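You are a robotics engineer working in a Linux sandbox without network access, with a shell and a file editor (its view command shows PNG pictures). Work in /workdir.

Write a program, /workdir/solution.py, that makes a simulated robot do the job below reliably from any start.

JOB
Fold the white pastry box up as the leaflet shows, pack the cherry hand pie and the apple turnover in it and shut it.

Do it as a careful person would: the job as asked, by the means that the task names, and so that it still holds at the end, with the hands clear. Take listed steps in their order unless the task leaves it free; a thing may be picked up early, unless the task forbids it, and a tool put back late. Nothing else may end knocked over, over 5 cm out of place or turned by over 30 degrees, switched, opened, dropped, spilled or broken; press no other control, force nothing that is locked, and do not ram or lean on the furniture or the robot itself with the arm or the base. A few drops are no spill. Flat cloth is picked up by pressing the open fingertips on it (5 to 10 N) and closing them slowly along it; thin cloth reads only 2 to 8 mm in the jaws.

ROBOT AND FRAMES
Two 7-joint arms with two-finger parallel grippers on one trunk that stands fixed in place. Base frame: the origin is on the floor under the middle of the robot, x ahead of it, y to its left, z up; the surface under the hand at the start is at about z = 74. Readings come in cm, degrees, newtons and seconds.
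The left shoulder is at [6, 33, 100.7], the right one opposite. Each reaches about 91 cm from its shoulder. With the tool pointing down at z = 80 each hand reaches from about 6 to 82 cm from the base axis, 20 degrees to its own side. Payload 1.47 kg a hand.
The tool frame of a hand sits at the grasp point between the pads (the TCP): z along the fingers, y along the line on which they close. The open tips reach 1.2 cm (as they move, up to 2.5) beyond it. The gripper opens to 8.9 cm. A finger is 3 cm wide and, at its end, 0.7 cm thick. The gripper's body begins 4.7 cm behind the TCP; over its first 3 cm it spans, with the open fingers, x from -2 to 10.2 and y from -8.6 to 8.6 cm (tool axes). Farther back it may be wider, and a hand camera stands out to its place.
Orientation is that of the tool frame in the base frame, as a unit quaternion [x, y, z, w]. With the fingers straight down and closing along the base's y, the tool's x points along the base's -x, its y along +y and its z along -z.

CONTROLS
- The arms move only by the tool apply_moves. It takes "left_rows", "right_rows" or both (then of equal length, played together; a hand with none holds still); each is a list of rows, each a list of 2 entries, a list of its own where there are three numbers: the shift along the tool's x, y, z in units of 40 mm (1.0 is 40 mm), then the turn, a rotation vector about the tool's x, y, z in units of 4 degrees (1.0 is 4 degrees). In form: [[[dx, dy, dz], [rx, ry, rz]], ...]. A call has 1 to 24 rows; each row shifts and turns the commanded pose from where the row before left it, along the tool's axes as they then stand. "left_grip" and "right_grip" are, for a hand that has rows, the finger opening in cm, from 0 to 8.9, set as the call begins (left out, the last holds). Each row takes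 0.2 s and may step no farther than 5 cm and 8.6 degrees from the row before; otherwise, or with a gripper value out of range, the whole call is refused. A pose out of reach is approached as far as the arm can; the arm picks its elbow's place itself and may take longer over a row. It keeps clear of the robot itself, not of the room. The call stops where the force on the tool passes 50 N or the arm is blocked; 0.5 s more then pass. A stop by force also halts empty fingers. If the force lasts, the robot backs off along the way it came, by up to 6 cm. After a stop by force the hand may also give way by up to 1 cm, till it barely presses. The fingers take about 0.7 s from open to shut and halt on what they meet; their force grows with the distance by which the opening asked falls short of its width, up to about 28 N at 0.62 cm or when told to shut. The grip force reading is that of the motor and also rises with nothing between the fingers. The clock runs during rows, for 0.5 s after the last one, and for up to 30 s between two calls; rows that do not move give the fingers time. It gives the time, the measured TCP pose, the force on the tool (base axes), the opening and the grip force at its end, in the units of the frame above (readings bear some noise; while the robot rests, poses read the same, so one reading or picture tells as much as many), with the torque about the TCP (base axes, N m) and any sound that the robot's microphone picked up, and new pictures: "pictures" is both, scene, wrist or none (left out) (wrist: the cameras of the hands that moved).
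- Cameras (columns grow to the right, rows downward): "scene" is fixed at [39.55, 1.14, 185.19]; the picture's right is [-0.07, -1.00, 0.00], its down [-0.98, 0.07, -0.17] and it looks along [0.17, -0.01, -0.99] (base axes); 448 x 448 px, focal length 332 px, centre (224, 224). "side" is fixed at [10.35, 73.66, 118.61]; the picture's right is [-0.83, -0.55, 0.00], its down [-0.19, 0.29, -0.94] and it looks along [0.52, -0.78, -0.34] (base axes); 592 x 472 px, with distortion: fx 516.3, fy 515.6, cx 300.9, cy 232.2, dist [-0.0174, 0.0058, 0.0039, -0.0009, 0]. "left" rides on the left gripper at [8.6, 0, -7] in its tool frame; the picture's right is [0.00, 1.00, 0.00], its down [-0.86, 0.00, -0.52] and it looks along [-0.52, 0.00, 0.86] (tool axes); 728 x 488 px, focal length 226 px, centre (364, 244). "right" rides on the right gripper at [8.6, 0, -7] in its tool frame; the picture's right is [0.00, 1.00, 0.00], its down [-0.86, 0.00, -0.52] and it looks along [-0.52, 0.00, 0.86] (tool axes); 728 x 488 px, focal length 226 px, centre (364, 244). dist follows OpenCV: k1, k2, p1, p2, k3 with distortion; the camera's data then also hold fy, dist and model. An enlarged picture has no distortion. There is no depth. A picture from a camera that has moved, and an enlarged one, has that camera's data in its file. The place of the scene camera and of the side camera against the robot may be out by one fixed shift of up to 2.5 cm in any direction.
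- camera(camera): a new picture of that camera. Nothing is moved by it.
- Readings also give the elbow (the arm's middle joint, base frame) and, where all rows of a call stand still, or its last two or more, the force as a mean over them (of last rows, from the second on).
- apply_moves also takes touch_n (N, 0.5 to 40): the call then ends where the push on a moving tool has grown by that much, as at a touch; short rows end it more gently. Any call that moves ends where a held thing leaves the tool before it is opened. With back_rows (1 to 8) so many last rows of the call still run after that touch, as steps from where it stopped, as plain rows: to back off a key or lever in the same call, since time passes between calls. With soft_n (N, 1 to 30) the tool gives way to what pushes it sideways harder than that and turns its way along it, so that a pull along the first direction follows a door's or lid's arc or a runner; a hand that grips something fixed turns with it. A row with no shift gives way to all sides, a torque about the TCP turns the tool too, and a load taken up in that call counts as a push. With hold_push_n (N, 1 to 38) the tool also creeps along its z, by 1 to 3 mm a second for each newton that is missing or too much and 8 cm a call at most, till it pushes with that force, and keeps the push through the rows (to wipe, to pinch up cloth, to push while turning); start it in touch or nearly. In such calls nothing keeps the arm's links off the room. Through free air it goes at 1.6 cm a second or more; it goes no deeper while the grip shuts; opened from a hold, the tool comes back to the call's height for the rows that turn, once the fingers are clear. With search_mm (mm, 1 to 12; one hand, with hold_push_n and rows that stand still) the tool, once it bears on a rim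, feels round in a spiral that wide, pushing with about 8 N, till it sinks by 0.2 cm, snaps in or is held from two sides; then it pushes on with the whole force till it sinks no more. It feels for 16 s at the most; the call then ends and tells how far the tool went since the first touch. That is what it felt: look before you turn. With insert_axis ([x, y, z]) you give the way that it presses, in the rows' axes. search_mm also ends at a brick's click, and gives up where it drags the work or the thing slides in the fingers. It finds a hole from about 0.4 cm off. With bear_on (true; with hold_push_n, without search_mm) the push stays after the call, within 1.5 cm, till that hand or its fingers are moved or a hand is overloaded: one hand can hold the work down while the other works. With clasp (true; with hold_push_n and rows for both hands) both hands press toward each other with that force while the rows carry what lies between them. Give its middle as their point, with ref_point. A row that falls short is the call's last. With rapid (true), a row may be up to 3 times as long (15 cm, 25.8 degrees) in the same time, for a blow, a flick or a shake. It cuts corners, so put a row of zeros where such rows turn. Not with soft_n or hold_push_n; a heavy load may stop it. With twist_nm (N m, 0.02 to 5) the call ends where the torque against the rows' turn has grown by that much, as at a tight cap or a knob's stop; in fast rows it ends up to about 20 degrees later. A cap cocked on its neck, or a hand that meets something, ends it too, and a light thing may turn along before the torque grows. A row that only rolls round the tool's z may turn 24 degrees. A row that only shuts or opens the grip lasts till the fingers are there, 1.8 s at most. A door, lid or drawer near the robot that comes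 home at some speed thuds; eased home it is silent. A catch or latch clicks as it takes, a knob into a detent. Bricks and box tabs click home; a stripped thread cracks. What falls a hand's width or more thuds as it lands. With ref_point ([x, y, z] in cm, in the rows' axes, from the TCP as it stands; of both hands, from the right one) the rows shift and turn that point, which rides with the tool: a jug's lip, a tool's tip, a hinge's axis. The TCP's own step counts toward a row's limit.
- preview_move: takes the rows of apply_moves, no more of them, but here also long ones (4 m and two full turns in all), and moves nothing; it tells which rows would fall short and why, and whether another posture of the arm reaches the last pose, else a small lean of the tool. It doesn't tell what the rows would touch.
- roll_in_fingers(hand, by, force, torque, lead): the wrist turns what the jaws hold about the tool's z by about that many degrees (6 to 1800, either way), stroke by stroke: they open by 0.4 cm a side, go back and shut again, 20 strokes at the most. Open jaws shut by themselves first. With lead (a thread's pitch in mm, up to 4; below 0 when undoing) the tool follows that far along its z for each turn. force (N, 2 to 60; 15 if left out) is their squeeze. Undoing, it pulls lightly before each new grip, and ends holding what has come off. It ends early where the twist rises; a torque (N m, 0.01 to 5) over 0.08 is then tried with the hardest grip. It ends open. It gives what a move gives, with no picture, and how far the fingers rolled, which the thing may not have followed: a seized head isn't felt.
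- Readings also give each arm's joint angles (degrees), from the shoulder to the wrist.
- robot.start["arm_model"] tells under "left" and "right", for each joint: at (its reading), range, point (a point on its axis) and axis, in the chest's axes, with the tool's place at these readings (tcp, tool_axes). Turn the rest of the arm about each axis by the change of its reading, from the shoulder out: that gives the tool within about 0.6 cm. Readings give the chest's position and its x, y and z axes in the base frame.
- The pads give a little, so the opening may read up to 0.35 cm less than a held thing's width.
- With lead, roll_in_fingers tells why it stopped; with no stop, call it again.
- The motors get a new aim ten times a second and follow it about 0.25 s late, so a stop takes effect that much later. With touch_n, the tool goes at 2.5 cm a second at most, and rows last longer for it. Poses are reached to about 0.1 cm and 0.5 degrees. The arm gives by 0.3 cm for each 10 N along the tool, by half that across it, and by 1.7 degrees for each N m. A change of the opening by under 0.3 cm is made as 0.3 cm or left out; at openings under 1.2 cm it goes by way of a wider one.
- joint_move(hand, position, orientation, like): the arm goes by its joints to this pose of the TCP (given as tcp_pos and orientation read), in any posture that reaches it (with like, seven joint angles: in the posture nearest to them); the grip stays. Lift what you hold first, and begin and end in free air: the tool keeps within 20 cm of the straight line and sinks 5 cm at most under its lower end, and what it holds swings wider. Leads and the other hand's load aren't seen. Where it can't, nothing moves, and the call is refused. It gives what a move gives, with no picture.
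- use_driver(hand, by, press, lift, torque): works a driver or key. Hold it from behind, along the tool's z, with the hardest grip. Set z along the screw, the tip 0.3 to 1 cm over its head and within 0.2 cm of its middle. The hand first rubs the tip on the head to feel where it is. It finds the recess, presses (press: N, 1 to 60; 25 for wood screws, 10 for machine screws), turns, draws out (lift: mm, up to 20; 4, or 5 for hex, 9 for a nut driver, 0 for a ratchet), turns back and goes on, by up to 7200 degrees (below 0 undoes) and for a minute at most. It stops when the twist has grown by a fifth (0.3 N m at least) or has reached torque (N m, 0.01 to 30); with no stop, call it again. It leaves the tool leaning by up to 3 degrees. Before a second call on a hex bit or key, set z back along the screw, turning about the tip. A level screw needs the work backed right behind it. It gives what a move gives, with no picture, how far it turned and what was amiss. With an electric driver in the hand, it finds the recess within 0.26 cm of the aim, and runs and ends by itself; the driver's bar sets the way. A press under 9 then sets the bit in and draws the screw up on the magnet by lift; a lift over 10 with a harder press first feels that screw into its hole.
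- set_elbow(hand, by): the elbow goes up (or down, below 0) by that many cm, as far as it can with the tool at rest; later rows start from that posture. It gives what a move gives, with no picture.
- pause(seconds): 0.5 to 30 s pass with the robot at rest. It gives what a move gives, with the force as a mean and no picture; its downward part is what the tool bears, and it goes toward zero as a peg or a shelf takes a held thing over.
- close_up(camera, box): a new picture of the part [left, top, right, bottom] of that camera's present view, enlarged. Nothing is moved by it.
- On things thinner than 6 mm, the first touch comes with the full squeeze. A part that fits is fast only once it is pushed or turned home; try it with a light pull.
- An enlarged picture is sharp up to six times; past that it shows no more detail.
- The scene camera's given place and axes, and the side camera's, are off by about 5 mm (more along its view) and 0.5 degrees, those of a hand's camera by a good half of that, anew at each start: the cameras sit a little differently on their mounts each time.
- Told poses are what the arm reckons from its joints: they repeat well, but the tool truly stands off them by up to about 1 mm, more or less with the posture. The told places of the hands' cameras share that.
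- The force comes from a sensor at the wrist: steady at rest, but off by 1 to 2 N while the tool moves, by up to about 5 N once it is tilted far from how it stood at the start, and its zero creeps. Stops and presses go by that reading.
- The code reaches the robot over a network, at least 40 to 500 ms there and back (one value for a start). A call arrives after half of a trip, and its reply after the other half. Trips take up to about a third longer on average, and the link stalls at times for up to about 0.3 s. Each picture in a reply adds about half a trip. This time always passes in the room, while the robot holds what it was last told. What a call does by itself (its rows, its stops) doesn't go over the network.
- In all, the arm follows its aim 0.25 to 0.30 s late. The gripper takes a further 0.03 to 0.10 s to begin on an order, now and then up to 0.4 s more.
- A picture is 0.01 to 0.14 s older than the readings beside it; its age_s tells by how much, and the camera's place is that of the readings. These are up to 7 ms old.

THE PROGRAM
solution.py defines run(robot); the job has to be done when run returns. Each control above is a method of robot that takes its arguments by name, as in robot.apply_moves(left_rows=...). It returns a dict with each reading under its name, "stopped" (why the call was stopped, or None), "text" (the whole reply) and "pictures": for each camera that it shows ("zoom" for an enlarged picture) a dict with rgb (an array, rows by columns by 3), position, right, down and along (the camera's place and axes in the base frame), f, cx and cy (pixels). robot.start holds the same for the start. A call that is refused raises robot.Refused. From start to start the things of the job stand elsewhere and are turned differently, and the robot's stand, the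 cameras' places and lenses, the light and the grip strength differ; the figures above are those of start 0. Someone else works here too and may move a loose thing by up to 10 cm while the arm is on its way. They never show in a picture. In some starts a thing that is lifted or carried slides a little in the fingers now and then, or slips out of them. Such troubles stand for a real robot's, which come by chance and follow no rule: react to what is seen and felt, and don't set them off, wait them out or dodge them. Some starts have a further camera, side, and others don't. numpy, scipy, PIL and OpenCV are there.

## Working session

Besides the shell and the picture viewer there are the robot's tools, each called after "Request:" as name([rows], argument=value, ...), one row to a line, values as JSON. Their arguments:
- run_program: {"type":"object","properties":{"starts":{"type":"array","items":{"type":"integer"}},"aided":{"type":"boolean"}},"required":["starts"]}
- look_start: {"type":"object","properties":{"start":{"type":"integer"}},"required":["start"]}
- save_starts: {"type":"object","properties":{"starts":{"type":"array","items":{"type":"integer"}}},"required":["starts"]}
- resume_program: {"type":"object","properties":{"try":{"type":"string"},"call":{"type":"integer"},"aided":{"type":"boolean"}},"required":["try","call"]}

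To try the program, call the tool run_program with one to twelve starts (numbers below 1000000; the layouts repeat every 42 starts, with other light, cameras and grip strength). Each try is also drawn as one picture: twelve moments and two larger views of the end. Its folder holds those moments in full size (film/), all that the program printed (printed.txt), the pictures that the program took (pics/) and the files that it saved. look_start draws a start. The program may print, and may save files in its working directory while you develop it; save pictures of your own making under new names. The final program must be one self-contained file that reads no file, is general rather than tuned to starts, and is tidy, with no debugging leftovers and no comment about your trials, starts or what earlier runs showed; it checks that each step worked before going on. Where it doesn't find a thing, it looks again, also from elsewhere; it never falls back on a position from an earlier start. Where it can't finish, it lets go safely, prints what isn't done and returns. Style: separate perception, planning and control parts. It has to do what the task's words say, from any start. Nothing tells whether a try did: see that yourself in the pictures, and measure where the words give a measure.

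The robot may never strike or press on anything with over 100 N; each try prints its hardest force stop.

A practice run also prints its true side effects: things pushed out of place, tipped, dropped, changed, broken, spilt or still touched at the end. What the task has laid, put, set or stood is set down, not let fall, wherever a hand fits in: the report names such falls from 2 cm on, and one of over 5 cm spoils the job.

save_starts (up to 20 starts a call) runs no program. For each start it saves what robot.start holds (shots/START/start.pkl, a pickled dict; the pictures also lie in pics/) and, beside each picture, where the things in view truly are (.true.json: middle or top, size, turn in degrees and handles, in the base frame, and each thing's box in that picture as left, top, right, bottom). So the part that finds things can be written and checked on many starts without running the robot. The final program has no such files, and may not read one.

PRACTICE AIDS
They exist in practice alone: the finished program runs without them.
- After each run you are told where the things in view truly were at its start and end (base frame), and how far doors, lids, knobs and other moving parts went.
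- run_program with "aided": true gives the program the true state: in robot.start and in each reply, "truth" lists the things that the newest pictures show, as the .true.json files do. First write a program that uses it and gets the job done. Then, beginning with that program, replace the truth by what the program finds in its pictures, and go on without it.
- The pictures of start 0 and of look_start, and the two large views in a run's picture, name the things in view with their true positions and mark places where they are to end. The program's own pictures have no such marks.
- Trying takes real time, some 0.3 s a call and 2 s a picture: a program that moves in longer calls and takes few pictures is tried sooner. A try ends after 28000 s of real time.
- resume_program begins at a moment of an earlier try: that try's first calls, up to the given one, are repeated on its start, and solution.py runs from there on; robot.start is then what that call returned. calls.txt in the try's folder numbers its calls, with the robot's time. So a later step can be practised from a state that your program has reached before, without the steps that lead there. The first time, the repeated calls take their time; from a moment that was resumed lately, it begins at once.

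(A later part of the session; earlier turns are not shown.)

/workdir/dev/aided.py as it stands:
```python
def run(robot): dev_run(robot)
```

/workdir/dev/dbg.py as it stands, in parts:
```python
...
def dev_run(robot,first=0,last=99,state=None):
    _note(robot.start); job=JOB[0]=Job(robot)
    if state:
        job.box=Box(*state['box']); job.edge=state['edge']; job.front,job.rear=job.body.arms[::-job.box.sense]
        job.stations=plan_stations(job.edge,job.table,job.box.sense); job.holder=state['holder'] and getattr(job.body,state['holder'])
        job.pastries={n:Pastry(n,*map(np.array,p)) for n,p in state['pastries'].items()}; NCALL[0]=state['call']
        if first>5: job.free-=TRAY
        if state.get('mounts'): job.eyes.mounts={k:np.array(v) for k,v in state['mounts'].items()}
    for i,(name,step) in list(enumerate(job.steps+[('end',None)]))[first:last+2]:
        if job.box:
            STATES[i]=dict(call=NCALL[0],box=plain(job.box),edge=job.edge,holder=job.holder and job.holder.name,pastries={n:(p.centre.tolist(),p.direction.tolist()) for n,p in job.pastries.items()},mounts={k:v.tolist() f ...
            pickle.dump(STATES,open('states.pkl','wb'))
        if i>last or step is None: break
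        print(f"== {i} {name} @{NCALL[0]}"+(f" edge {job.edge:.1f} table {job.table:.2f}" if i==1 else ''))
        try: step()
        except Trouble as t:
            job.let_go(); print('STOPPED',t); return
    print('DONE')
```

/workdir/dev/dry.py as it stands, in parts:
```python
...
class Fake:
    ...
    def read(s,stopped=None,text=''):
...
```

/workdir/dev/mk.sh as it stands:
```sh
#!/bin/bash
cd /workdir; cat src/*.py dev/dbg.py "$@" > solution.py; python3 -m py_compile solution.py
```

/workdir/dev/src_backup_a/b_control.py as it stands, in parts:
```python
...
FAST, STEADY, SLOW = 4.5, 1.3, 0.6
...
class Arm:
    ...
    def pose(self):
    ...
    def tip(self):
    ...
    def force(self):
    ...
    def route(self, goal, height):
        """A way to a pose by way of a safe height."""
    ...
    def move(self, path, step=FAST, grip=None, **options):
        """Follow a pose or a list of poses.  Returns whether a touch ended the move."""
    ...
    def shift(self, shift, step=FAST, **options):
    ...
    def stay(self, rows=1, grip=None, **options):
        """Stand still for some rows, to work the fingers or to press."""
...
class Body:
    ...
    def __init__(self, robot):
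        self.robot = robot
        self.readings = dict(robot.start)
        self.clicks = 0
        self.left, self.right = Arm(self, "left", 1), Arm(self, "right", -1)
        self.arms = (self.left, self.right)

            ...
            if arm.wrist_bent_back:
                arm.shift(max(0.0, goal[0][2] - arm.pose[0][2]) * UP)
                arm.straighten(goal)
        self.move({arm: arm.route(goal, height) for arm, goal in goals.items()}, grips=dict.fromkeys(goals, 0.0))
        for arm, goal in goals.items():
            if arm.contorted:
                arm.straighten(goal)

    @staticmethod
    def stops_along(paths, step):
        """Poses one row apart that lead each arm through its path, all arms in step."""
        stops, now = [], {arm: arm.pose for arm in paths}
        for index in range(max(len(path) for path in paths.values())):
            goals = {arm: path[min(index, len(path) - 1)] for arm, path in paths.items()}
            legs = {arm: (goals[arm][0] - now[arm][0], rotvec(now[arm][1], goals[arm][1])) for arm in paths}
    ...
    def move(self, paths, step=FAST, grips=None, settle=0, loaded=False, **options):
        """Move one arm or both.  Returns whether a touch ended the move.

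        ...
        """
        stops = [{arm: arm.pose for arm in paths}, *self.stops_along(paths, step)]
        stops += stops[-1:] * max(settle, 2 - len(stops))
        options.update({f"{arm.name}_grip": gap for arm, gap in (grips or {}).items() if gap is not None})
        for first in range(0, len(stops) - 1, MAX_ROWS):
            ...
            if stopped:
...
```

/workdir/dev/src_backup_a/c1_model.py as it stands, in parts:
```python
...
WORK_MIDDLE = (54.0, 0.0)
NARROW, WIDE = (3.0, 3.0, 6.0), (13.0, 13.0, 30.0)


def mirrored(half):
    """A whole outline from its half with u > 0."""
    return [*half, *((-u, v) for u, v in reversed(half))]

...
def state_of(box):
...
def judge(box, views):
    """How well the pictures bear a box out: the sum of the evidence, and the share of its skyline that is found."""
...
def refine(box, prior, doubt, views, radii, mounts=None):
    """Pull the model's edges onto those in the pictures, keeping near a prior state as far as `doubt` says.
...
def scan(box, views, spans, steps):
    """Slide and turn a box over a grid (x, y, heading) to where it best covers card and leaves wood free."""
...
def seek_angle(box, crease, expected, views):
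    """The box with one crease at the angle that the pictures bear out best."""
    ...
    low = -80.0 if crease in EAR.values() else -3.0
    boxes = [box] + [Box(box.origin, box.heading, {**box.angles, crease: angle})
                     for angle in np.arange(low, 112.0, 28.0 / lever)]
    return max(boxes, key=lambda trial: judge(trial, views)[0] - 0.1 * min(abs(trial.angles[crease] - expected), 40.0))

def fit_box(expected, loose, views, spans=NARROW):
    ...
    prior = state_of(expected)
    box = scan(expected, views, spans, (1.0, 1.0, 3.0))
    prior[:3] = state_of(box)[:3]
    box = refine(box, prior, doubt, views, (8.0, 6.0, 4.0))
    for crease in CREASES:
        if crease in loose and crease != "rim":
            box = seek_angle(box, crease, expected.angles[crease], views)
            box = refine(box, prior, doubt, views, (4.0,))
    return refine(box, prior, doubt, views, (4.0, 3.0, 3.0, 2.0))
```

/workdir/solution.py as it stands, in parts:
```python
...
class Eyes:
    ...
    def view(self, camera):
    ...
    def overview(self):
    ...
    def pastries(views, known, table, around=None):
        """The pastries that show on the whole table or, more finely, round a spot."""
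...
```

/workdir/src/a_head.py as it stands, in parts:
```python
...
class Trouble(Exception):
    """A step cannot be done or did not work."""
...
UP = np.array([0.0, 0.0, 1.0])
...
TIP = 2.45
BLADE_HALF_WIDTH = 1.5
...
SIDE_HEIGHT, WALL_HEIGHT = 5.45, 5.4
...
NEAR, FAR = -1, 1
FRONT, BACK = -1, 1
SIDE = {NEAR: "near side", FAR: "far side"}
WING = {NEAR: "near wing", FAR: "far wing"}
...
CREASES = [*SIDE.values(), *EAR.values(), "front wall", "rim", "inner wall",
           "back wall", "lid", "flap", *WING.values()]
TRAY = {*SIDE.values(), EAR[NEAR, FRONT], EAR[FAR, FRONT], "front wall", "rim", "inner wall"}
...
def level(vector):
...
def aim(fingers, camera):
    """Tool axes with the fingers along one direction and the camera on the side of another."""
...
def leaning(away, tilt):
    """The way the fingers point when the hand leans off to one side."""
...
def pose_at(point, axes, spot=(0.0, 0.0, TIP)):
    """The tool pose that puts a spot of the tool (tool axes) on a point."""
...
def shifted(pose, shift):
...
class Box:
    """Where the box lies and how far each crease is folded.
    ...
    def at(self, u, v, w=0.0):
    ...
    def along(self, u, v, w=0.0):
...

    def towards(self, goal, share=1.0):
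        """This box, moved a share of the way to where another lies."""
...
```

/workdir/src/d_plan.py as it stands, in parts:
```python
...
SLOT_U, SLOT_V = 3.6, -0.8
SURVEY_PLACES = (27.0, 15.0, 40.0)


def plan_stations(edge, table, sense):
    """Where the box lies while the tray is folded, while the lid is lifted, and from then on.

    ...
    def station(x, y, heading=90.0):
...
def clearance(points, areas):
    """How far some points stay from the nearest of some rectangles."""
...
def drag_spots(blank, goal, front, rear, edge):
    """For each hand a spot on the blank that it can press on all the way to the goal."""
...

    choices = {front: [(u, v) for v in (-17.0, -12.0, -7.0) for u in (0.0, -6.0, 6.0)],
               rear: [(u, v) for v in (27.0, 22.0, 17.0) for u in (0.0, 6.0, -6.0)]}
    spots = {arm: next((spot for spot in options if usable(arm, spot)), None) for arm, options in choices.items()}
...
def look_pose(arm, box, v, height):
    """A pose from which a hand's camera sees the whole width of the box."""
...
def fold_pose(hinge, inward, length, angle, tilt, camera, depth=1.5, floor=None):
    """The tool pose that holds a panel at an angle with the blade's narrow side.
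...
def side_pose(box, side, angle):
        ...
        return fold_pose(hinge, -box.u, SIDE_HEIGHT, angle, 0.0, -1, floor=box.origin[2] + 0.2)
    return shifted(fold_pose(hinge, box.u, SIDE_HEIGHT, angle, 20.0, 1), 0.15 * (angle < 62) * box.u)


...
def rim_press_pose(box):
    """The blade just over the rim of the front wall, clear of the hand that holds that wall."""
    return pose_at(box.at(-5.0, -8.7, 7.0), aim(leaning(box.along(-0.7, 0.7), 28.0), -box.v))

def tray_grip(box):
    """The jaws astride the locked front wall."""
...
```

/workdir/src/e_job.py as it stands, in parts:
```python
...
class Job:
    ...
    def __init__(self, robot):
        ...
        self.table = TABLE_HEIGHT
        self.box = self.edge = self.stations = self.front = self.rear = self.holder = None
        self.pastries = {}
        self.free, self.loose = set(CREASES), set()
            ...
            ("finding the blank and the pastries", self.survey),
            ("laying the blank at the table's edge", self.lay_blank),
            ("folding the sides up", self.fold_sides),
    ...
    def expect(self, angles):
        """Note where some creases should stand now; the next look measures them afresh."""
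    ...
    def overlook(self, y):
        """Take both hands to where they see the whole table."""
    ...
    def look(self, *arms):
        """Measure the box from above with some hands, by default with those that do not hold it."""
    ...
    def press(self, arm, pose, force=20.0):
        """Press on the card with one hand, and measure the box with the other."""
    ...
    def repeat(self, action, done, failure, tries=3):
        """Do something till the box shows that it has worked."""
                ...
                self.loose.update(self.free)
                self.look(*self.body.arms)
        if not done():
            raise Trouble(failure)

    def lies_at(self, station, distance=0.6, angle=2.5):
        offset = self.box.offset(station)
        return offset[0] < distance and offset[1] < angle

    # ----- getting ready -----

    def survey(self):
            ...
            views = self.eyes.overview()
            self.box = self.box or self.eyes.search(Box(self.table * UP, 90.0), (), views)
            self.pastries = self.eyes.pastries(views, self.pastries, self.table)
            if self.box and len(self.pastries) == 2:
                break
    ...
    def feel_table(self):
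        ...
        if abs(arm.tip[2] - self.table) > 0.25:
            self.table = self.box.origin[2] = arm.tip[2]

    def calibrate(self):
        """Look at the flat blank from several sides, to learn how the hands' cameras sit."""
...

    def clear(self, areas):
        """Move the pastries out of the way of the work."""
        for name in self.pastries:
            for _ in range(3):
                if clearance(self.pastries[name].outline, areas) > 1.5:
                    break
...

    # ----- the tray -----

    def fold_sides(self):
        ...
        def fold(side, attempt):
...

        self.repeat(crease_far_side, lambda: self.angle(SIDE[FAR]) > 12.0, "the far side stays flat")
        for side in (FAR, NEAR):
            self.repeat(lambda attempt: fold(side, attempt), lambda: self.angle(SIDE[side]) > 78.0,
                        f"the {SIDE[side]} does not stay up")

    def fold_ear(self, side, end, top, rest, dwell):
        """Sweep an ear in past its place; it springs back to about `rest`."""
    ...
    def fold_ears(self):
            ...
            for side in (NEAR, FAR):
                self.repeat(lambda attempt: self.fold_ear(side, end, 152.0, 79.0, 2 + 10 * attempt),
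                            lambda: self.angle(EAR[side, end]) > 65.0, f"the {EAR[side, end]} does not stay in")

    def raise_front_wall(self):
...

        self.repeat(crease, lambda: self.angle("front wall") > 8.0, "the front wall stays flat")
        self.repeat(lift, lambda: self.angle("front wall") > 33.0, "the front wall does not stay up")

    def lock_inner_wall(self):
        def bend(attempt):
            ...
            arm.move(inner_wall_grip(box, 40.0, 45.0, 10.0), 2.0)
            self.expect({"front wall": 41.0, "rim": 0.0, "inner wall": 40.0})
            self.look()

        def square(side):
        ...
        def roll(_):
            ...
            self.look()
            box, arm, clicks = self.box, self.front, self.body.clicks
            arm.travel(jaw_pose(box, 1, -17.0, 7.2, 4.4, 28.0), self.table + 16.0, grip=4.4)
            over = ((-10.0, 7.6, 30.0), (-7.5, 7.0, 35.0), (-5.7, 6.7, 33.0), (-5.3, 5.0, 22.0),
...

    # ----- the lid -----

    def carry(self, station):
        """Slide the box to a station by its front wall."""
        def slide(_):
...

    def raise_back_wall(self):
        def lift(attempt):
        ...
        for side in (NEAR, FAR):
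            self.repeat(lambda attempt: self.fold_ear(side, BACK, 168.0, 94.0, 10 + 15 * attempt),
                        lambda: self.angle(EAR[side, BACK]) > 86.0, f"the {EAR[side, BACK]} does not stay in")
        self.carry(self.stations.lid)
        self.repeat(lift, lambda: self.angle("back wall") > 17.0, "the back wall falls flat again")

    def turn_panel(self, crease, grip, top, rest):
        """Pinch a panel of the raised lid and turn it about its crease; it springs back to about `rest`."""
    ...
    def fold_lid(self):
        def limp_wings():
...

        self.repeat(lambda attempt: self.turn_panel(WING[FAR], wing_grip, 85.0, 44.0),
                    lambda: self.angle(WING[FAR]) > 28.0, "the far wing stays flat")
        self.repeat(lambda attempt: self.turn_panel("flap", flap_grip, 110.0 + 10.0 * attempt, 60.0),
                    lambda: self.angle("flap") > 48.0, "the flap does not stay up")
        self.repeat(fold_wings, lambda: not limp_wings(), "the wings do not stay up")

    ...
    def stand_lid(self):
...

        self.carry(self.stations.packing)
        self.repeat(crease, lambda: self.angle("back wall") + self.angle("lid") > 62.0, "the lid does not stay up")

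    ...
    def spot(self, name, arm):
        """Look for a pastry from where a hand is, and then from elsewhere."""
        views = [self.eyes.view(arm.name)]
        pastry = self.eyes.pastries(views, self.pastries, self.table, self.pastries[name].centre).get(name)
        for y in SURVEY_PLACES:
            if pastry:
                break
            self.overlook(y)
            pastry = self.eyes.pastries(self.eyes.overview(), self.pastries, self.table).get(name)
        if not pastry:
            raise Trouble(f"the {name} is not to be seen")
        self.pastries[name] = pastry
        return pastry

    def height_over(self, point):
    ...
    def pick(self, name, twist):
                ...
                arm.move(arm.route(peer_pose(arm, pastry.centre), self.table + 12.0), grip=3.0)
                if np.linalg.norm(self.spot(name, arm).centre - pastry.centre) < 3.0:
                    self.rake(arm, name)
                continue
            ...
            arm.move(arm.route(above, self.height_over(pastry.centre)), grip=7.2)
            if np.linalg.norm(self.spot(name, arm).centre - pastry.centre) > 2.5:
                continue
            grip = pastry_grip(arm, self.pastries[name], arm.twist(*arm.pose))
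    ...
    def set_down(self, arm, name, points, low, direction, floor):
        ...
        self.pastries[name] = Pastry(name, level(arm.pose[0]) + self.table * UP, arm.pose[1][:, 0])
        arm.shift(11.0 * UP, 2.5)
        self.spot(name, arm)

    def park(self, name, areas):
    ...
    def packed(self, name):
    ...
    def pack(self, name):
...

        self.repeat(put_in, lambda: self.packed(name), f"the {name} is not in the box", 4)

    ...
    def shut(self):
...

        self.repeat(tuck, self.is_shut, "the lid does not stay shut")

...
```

Request:
resume_program(try="050_start18", call=201, aided=true)

```text
start 18: the program ran to its end; ended at 422 s after 10 calls; force stops 0; side effects: pie box front is still touched; pie box roll is still touched; pie box inner is still touched; picture: runs/051_start18/film.png
truly, at the start (base frame, cm): white pastry box middle [40.2, 2.7, 74.1], turned 165.0 degrees; cherry hand pie middle [67.1, 34.8, 75.0], turned -65.0 degrees; white pastry box inside top [40.2, 2.6, 74.2], turned 165.0 degrees; apple turnover middle [60.0, -39.1, 75.0], turned -112.0 degrees; white pastry box inner wall middle [44.8, 19.6, 74.1], turned to -0.0 degrees (shut 90.0, open 0.0); white pastry box wall top middle [44.0, 16.8, 74.1], turned to -0.0 degrees (shut 90.0, open 0.0); white pastry box front wall middle [43.3, 13.9, 74.1], turned to -0.0 degrees (shut 90.0, open 0.0); white pastry box left front ear middle [54.6, 10.9, 74.1], turned to -0.0 degrees (shut 90.0, open 0.0); white pastry box right front ear middle [31.9, 17.0, 74.1], turned to -0.0 degrees (shut 90.0, open 0.0); white pastry box left back ear middle [48.6, -11.6, 74.1], turned to 0.0 degrees (shut 90.0, open 0.0); white pastry box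 left side middle [51.6, -0.4, 74.1], turned to -0.0 degrees (shut 90.0, open 0.0); white pastry box left lid wing middle [44.7, -22.7, 74.1], turned to 0.0 degrees (shut 90.0, open 0.0); white pastry box back wall middle [37.2, -8.6, 74.1], turned to -0.0 degrees (shut 90.0, open 0.0); white pastry box lid middle [34.3, -19.5, 74.1], turned to -0.0 degrees (shut 90.0, open 0.0); white pastry box right side middle [28.8, 5.7, 74.1], turned to -0.0 degrees (shut 90.0, open 0.0); white pastry box lid flap middle [31.4, -30.0, 74.1], turned to 0.0 degrees (shut 90.0, open 0.0)
truly, at the end (base frame, cm): white pastry box middle [39.0, 2.0, 74.9], turned 178.0 degrees; cherry hand pie middle [67.1, 34.8, 75.0], turned -65.0 degrees; white pastry box inside top [39.0, 1.9, 75.0], turned 178.0 degrees; apple turnover middle [60.0, -39.1, 75.0], turned -112.0 degrees; white pastry box left front ear middle [45.4, 10.7, 76.8], turned to 89.6 degrees (shut 90.0, open 0.0); white pastry box right front ear middle [33.1, 11.1, 76.8], turned to 89.6 degrees (shut 90.0, open 0.0); white pastry box front wall middle [39.3, 11.2, 76.8], turned to 89.6 degrees (shut 90.0, open 0.0); white pastry box inner wall middle [39.3, 10.7, 76.8], turned to 82.5 degrees (shut 90.0, open 0.0); white pastry box wall top middle [39.3, 11.2, 79.5], turned to 98.0 degrees (shut 90.0, open 0.0); white pastry box right side middle [29.9, 2.5, 77.6], turned to 89.9 degrees (shut 90.0, open 0.0); white pastry box left side middle [48.1, 1.9, 77.6], turned to 89.9 degrees (shut 90.0, open 0.0); white pastry box right back ear middle [32.4, -6.8, 78.4], turned to 79.0 degrees (shut 90.0, open 0.0); white pastry box left back ear middle [44.9, -7.3, 78.4], turned to 77.7 degrees (shut 90.0, open 0.0);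 white pastry box back wall middle [38.6, -9.6, 76.0], turned to 1.7 degrees (shut 90.0, open 0.0); white pastry box lid middle [38.2, -20.9, 76.9], turned to -2.6 degrees (shut 90.0, open 0.0); white pastry box right lid wing middle [27.3, -20.9, 77.0], turned to 0.1 degrees (shut 90.0, open 0.0)
truly, parts that move: white pastry box inner wall turns from 90 (shut) to 0 (open) degrees: -0 at the start, -0.5 to 133.6 on the way, 82.5 at the end; white pastry box wall top turns from 90 (shut) to 0 (open) degrees: -0 at the start, -2.2 to 98 on the way, 98 at the end; white pastry box front wall turns from 90 (shut) to 0 (open) degrees: -0 at the start, -0.1 to 90.5 on the way, 89.6 at the end; white pastry box left front ear turns from 90 (shut) to 0 (open) degrees: -0 at the start, -75 to 145.2 on the way, 89.6 at the end; white pastry box right front ear turns from 90 (shut) to 0 (open) degrees: -0 at the start, -71.8 to 146.4 on the way, 89.6 at the end; white pastry box left back ear turns from 90 (shut) to 0 (open) degrees: 0 at the start, -78.4 to 143.8 on the way, 77.7 at the end; white pastry box left side turns from 90 (shut) to 0 (open) degrees: -0 at the start, -0 to 163.4 on the way, 89.9 at the end; white pastry box left lid wing turns from 90 (shut) to 0 (open) degrees: 0 at the start, 0 to 1.4 on the way, 1.3 at the end
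```

```bash
cd /workdir && cut -c1-200 runs/$(ls runs | tail -1)/log.txt
```

```text
   1 F tip [ 5.  -8.8  1.4] f [ 4.3 -4.2  0.4] gap 0.67/27.4 n=2 | (39.0,2.0,-92) NS=89 FS=89 NFE=90 FFE=90 NBE=79 FBE=78 FW=90 WT=88 IW=93 
   2 F tip [ 4.9 -8.7  1.5] f [ 0.8 -4.   0.7] gap 0.96/2.4 n=3 | (39.0,2.0,-92) WT=93 IW=88 
  !! 2 heard: click, click
   3 F tip [ 4.9 -8.7  1.5] f [ 0.8 -4.   0.6] gap 0.96/1.8 n=3 | (39.0,2.0,-92)  
   4 F tip [ 4.9 -8.7  1.5] f [ 1.5 -5.4  0.4] gap 0.67/28.1 n=1 | (39.0,2.0,-92)  
   5 F tip [ 4.9 -8.7  1.5] f [ 1.6 -5.6  0.5] gap 0.67/28.0 n=3 | (39.0,2.0,-92)  
   6 R tip [-5.4 -8.3  5.4] f [-6.3 10.3 38.1] gap 0.00/22.3 n=3 | (39.0,2.0,-92)  
   7 R tip [-5.4 -8.3  5.3] f [-7.4 12.6 44.2] gap 0.00/22.4 n=3 | (39.0,2.0,-92)  
   8 F tip [ 4.8 -8.9  1.5] f [ 0.2 -3.3  0.7] gap 0.96/1.6 n=3 | (39.0,2.0,-92)  
   9 F tip [ 4.8 -8.9  1.5] f [ 0.1 -3.2  0.7] gap 0.96/1.6 n=3 | (39.0,2.0,-92)  
```

```bash
cd /workdir && python3 - <<'E'
def rep(a,b,n=1):
    global s
    assert s.count(a)==n,(a,s.count(a))
    s=s.replace(a,b)
s=open('/workdir/src/b_control.py').read()
rep("""        self.clicks = 0
""","""        self.clicks = 0
        self.table_corner = None
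""")
rep("""    @staticmethod
    def row(start, goal):""","""    def meets_table(self, pose):
        \"\"\"Whether the fingers would be in the table, whose near upper corner (x, z) is known once it is felt.\"\"\"
        edge, top = self.table_corner or (np.inf, 0.0)
        corners = [pose[0] + pose[1] @ (x, 0.0, TIP) for x in (-BLADE_HALF_WIDTH, BLADE_HALF_WIDTH)]
        return any(x > edge - 0.1 and z < top - 0.4 for x, _, z in corners)

    @staticmethod
    def row(start, goal):""")
rep("""        stops += stops[-1:] * max(settle, 2 - len(stops))
""","""        if "hold_push_n" not in options and any(self.meets_table(pose) for stop in stops[1:] for pose in stop.values()):
            raise Trouble("the fingers would meet the table")
        stops += stops[-1:] * max(settle, 2 - len(stops))
""")
open('/workdir/src/b_control.py','w').write(s)

s=open('/workdir/src/c1_model.py').read()
rep("""NARROW, WIDE = (3.0, 3.0, 6.0), (13.0, 13.0, 30.0)
""","""NARROW, WIDE = (3.0, 3.0, 6.0), (13.0, 13.0, 30.0)

# Ways in which the chains of panels at the front and at the back tend to stand.
POSTURES = {("front wall", "rim", "inner wall"): [(0, 0, 0), (14, 0, 0), (41, 0, 0), (41, 0, 40), (52, 35, 76), (90, 90, 90)],
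            ("back wall", "lid"): [(2, -2), (25, -2), (45, 36), (60, 55), (88, 70), (88, 92)]}
""")
rep("""    box = scan(expected, views, spans, (1.0, 1.0, 3.0))
    prior[:3] = state_of(box)[:3]
    box = refine(box, prior, doubt, views, (8.0, 6.0, 4.0))
    for crease in CREASES:
        if crease in loose and crease != "rim":
            box = seek_angle(box, crease, expected.angles[crease], views)
""","""    box = scan(expected, views, spans, (1.0, 1.0, 3.0))
    prior[:3] = state_of(box)[:3]
    box = refine(box, prior, doubt, views, (8.0, 6.0, 4.0))
    for chain, postures in POSTURES.items():
        if set(chain) <= set(loose):
            starts = [box.folded(dict(zip(chain, posture))) for posture in postures]
            rivals = [refine(start, state_of(start), doubt, views, (8.0, 6.0, 4.0)) for start in starts]
            box = max([box, *rivals], key=lambda trial: judge(trial, views)[0] + 5.0 * (trial is box))
            for crease in chain:
                prior[3 + CREASES.index(crease)] = box.angles[crease]
    for index, crease in enumerate(CREASES):
        if crease in loose and crease != "rim":
            box = seek_angle(box, crease, prior[3 + index], views)
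""")
rep("""    boxes = [box] + [Box(box.origin, box.heading, {**box.angles, crease: angle})
                     for angle in np.arange(low, 112.0, 28.0 / lever)]
""","""    boxes = [box] + [box.folded({crease: angle}) for angle in np.arange(low, 112.0, 28.0 / lever)]
""")
open('/workdir/src/c1_model.py','w').write(s)

s=open('/workdir/src/a_head.py').read()
rep("""    def towards(self, goal, share=1.0):""","""    def folded(self, angles):
        \"\"\"This box, with some creases at other angles.\"\"\"
        return Box(self.origin, self.heading, {**self.angles, **angles})

    def towards(self, goal, share=1.0):""")
open('/workdir/src/a_head.py','w').write(s)

s=open('/workdir/src/d_plan.py').read()
rep("""    return shifted(fold_pose(hinge, box.u, SIDE_HEIGHT, angle, 20.0, 1), 0.15 * (angle < 62) * box.u)
""","""    tilt = np.interp(angle, [90.0, 150.0], [20.0, 0.0])
    return shifted(fold_pose(hinge, box.u, SIDE_HEIGHT, angle, tilt, 1), 0.15 * (angle < 62) * box.u)
""")
rep("box.at(-5.0, -8.7, 7.0)","box.at(-5.2, -8.45, 7.0)")
rep("""    choices = {front: [(u, v) for v in (-17.0, -12.0, -7.0) for u in (0.0, -6.0, 6.0)],
""","""    flat = [(u, v) for v in (-17.0, -12.0, -7.0) for u in (0.0, -6.0, 6.0)]
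    choices = {front: flat if blank.angles[SIDE[FAR]] < 45.0 else [(0.0, -3.0), (0.0, 1.0)],
""")
rep("""SURVEY_PLACES = (27.0, 15.0, 40.0)
""","""SURVEY_PLACES = (27.0, 15.0, 40.0)

# How far (cm, degrees) the box may lie from its station.
ROUGHLY, AT_THE_EDGE, DRAGGED, CARRIED = (4.0, 12.0), (2.0, 6.0), (1.3, 3.0), (0.7, 2.5)
""")
open('/workdir/src/d_plan.py','w').write(s)

s=open('/workdir/src/e_job.py').read()
rep("""        self.box = self.edge = self.stations = self.front = self.rear = self.holder = None
""","""        self.box = self.edge = self.stations = self.station = self.front = self.rear = self.holder = None
""")
rep("""    def lies_at(self, station, distance=0.6, angle=2.5):
        offset = self.box.offset(station)
        return offset[0] < distance and offset[1] < angle

""","""    def work(self, action, done, failure, slack=ROUGHLY, tries=3):
        \"\"\"Repeat an action for which the box has to lie at its station.\"\"\"
        def in_place(attempt):
            self.place(self.station, slack)
            action(attempt)

        self.repeat(in_place, done, failure, tries)

    # ----- moving the box -----

    def lies_at(self, station, slack):
        return all(np.less(self.box.offset(station), slack))

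    def place(self, station, slack):
        \"\"\"Slide the box to a station unless it lies near enough, with the pastries out of its way.\"\"\"
        self.station = station
        if self.lies_at(station, slack):
            return
        locked = not self.free & TRAY
        slide, near, areas = (self.carry, CARRIED, lid_areas) if locked else (self.drag, DRAGGED, work_areas)
        self.clear(areas(self.box, self.stations))
        self.look()
        self.repeat(lambda _: slide(station), lambda: self.lies_at(station, near), "the box does not slide", 5)

    def clear(self, areas):
        \"\"\"Move the pastries out of some areas.\"\"\"
        waiting = [name for name in self.pastries if not self.packed(name)]
        self.overlook(SURVEY_PLACES[0])
        found = self.eyes.pastries(self.eyes.overview(), self.pastries, self.table)
        for name in waiting:
            self.pastries[name] = found.get(name, self.pastries[name])
        for name in waiting:
            for _ in range(3):
                if clearance(self.pastries[name].outline, areas) > 1.5:
                    break
                self.park(name, areas)

    def drag(self, station):
        \"\"\"Slide the blank with both hands pressed on it.\"\"\"
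        blank = self.box
        spots = drag_spots(blank, station, self.front, self.rear, self.edge)

        def poses(box, height):
            return {arm: pose_at(box.at(*spot, height), aim(-UP, box.u)) for arm, spot in spots.items()}

        self.body.move({arm: arm.route(pose, self.table + 12.0) for arm, pose in poses(blank, 2.0).items()})
        self.body.move({arm: [pose] for arm, pose in poses(blank, 0.6).items()}, SLOW)
        self.body.move({arm: [arm.pose] for arm in spots}, settle=3, hold_push_n=15.0)
        way = [poses(blank.towards(station, share), 0.0) for share in np.linspace(0.2, 1.0, 5)]
        self.body.move({arm: [(level(stop[arm][0]) + arm.pose[0][2] * UP, stop[arm][1]) for stop in way]
                        for arm in spots}, 1.0, hold_push_n=15.0)
        self.box = blank.towards(station)
        self.look()

    def carry(self, station):
        \"\"\"Slide the box by its locked front wall.\"\"\"
        box, arm = self.box, self.front
        rearmost = max(box, station, key=lambda place: place.origin @ box.v)
        self.rear.move(self.rear.route(look_pose(self.rear, rearmost, 24.0, 33.0), self.table + 33.0))
        arm.move(arm.route(shifted(tray_grip(box), 5.0 * UP), self.table + 12.0), grip=4.0)
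        if arm.move(tray_grip(box), SLOW, touch_n=6.0):
            raise Trouble("the fingers do not get astride the front wall")
        arm.stay(grip=0.0)
        arm.move(tray_grip(station), 1.5)
        arm.stay(grip=3.0)
        arm.shift(6.0 * UP)
        self.box = box.towards(station)
        self.look()

""")
a=s.index('    def clear(self, areas):\n        """Move the pastries out of the way of the work."""'); b=s.index("    # ----- the tray -----")
s=s[:a]+s[b:]
a=s.index('    def carry(self, station):\n        """Slide the box to a station by its front wall."""'); b=s.index("    def raise_back_wall")
s=s[:a]+s[b:]
rep("""("laying the blank at the table's edge", self.lay_blank),""","""("laying the blank at the table's edge", lambda: self.place(self.stations.tray, DRAGGED)),""")
rep("""            self.table = self.box.origin[2] = arm.tip[2]
""","""            self.table = self.box.origin[2] = arm.tip[2]
        self.body.table_corner = (self.edge, self.table)
""")
rep("""            box = self.box
            self.press(self.front, pose_at(box.at(13.0, -4.0), aim(-UP, -box.v)), 15.0)
""","""            self.press(self.front, pose_at(self.box.at(12.3, -5.0), aim(leaning(-self.box.v, 15.0), self.box.u)), 15.0)
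""")
rep("""        self.repeat(crease_far_side, lambda: self.angle(SIDE[FAR]) > 12.0, "the far side stays flat")
        for side in (FAR, NEAR):
            self.repeat(lambda attempt: fold(side, attempt), lambda: self.angle(SIDE[side]) > 78.0,
                        f"the {SIDE[side]} does not stay up")
""","""        self.work(crease_far_side, lambda: self.angle(SIDE[FAR]) > 12.0, "the far side stays flat", AT_THE_EDGE)
        for side, slack in ((FAR, ROUGHLY), (NEAR, AT_THE_EDGE)):
            self.work(lambda attempt: fold(side, attempt), lambda: self.angle(SIDE[side]) > 78.0,
                      f"the {SIDE[side]} does not stay up", slack)
""")
rep("""                self.repeat(lambda attempt: self.fold_ear(side, end, 152.0, 79.0, 2 + 10 * attempt),
                            lambda""","""                self.work(lambda attempt: self.fold_ear(side, end, 152.0, 79.0, 2 + 10 * attempt),
                          lambda""")
rep("""self.repeat(crease, lambda: self.angle("front wall")""","""self.work(crease, lambda: self.angle("front wall")""")
rep("""self.repeat(lift, lambda: self.angle("front wall")""","""self.work(lift, lambda: self.angle("front wall")""")
rep("""            self.expect({"front wall": 41.0, "rim": 0.0, "inner wall": 40.0})
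            self.look()
""","""            self.expect({"front wall": 41.0, "rim": 0.0, "inner wall": 40.0})
            self.look(*self.body.arms)
""")
a=s.index("            self.holder = None\n            pusher = rim_press_pose(box)"); b=s.index("    # ----- the lid -----")
s=s[:a]+'''            press_tabs(box)
            arm.stay(2, grip=3.0)
            arm.shift(8.0 * UP)
            self.box.angles.update(dict.fromkeys(TRAY, 90.0))
            self.expect({"front wall": 90.0, "rim": 90.0, "inner wall": 90.0})
            self.look()

        def press_tabs(box):
            """Press on the rim while the jaws shut, to bring the tabs over their slots, and part, to let them in."""
            self.holder, pusher = None, rim_press_pose(box)
            aside = shifted(pusher, box.along(-3.0, 10.0, 5.0))
            self.rear.move(self.rear.route(aside, self.table + 14.0))
            self.rear.move([shifted(pusher, 2.0 * UP), pusher], 2.5)
            self.rear.shift(-1.8 * UP, 0.15, touch_n=3.0)
            for _ in range(12):
                self.rear.shift(-0.3 * UP, 0.15, settle=1)
                for gap in (0.0, 0.95):
                    if not clicked() and self.rear.force[2] > 14.0:
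                        self.front.stay(4, grip=gap)
                if clicked() or self.rear.force[2] > 36.0:
                    break
            self.rear.move([shifted(pusher, UP), aside], 2.0)

        def clicked():
            return self.body.clicks >= 2

        self.work(bend, lambda: self.angle("rim") + self.angle("inner wall") > 28.0, "the inner wall stays straight")
        self.work(roll, lambda: clicked() and self.angle("front wall") > 82.0, "the tabs do not click home")
        self.box.angles.update(dict.fromkeys(TRAY, 90.0))
        self.free -= TRAY

'''+s[b:]
rep("""            box, arm, clicks = self.box, self.front, self.body.clicks
""","""            box, arm, self.body.clicks = self.box, self.front, 0
""")
rep("""            self.repeat(lambda attempt: self.fold_ear(side, BACK, 168.0, 94.0, 10 + 15 * attempt),
                        lambda""","""            self.work(lambda attempt: self.fold_ear(side, BACK, 168.0, 94.0, 10 + 15 * attempt),
                      lambda""")
rep("""        self.carry(self.stations.lid)
        self.repeat(lift, lambda: self.angle("back wall") > 17.0, "the back wall falls flat again")""","""        self.station = self.stations.lid
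        self.work(lift, lambda: self.angle("back wall") > 17.0, "the back wall falls flat again", CARRIED)""")
rep("""        self.repeat(lambda attempt: self.turn_panel(WING[FAR], wing_grip, 85.0, 44.0),
                    lambda""","""        self.work(lambda attempt: self.turn_panel(WING[FAR], wing_grip, 85.0, 44.0),
                  lambda""")
rep("""        self.repeat(lambda attempt: self.turn_panel("flap", flap_grip, 110.0 + 10.0 * attempt, 60.0),
                    lambda""","""        self.work(lambda attempt: self.turn_panel("flap", flap_grip, 110.0 + 10.0 * attempt, 60.0),
                  lambda""")
rep("""self.repeat(fold_wings, lambda: not limp_wings(), "the wings do not stay up")""","""self.work(fold_wings, lambda: not limp_wings(), "the wings do not stay up", DRAGGED)""")
rep("""        self.carry(self.stations.packing)
        self.repeat(crease, lambda: self.angle("back wall") + self.angle("lid") > 62.0, "the lid does not stay up")""","""        self.station = self.stations.packing
        self.work(crease, lambda: self.angle("back wall") + self.angle("lid") > 62.0, "the lid does not stay up", CARRIED)""")
rep("""        self.repeat(put_in, lambda: self.packed(name), f"the {name} is not in the box", 4)""","""        self.work(put_in, lambda: self.packed(name), f"the {name} is not in the box", tries=4)""")
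rep("""            self.look(*self.body.arms)
            self.stand_lid()
            box = self.box
""","""            self.look(*self.body.arms)
            self.stand_lid()
            self.place(self.station, AT_THE_EDGE)
            box = self.box
""")
rep("""        self.repeat(tuck, self.is_shut""","""        for name in self.pastries:
            self.pack(name)
        self.repeat(tuck, self.is_shut""")
rep("""        arm.shift(11.0 * UP, 2.5)
        self.spot(name, arm)
""","""        arm.shift(11.0 * UP, 2.5)
        self.pastries.update(self.spot(name, arm))
""")
rep("""        \"\"\"Look for a pastry from where a hand is, and then from elsewhere.\"\"\"
        views = [self.eyes.view(arm.name)]
        pastry = self.eyes.pastries(views, self.pastries, self.table, self.pastries[name].centre).get(name)
        for y in SURVEY_PLACES:
            if pastry:
                break
            self.overlook(y)
            pastry = self.eyes.pastries(self.eyes.overview(), self.pastries, self.table).get(name)
        if not pastry:
            raise Trouble(f"the {name} is not to be seen")
        self.pastries[name] = pastry
        return pastry
""","""        \"\"\"Look for a pastry from where a hand is, and then from elsewhere.  Gives all pastries that show with it.\"\"\"
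        found = self.eyes.pastries([self.eyes.view(arm.name)], self.pastries, self.table, self.pastries[name].centre)
        for y in SURVEY_PLACES:
            if name in found:
                break
            self.overlook(y)
            found = self.eyes.pastries(self.eyes.overview(), self.pastries, self.table)
        if name not in found:
            raise Trouble(f"the {name} is not to be seen")
        return found

    def stays_put(self, name, arm, distance):
        \"\"\"Look for a pastry from over it.  Returns whether it still lies there, with the hand at the ready.\"\"\"
        before, (position, _) = self.pastries[name], arm.pose
        self.pastries[name] = self.spot(name, arm)[name]
        return max(map(np.linalg.norm, (self.pastries[name].centre - before.centre, arm.pose[0] - position))) < distance
""")
rep("""                if np.linalg.norm(self.spot(name, arm).centre - pastry.centre) < 3.0:
""","""                if self.stays_put(name, arm, 3.0):
""")
rep("""            if np.linalg.norm(self.spot(name, arm).centre - pastry.centre) > 2.5:
""","""            if not self.stays_put(name, arm, 2.5):
""")
open('/workdir/src/e_job.py','w').write(s)

s=open('/workdir/dev/dbg.py').read()
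rep("        if first>5: job.free-=TRAY\n","        if first>5: job.free-=TRAY\n        job.body.table_corner=(job.edge,job.table); job.station=job.stations[0 if first<7 else 1 if first<9 else 2]\n")
open('/workdir/dev/dbg.py','w').write(s)
E
grep -n "def packed" -A22 src/e_job.py; dev/mk.sh dev/aided.py; python3 -m pyflakes solution.py 2>&1 | head
```

```text
580:    def packed(self, name):
581-        return np.abs(self.box.local(self.pastries[name].outline)[:, :2]).max() < 8.0
582-
583-    def pack(self, name):
584-        def put_in(_):
585-            box = self.box
586-            taken = [box.local(self.pastries[other].centre)[0] for other in self.pastries
587-                     if other != name and self.packed(other)]
588-            from_behind = box.local(self.pastries[name].centre)[1] > 0.0
589-            slot = box.at(SLOT_U * (-np.sign(taken[0]) if taken else 1 if from_behind else -1), SLOT_V)
590-            self.overlook(38.0)
591-            arm = self.pick(name, lambda hand: hand.twist(slot, aim(-UP, -box.v)))
592-            self.set_down(arm, name, *way_into(box, arm.pose[0], slot), -box.v, CARD + 0.05)
593-
594-        self.work(put_in, lambda: self.packed(name), f"the {name} is not in the box", tries=4)
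595-
596-    # ----- shutting -----
597-
598-    def is_shut(self):
599-        return self.angle("back wall") > 80.0 and self.angle("lid") > 85.0
600-
601-    def lower_lid(self):
602-        """Push the back wall upright first, so that the wings pass the ears, and then the lid over the tray."""
python3.13: No module named pyflakes
```

```bash
cd /workdir && sed -i 's/self.place(self.station, AT_THE_EDGE)/self.place(self.station, ROUGHLY)/' src/e_job.py && dev/mk.sh dev/aided.py && cat > dev/rep.sh <<'E'
#!/bin/bash
# brief report of runs: problems only
for d in /workdir/runs/$1_start*; do echo "--- $(basename $d)"; grep -E "BAD|NONE|Trying|STOPPED|DONE|search|!!|keeps|was not" $d/log.txt | grep -v "^\[5\]" | cut -c1-${2:-170}; done
E
chmod +x dev/rep.sh
```

```text
(no output)
```

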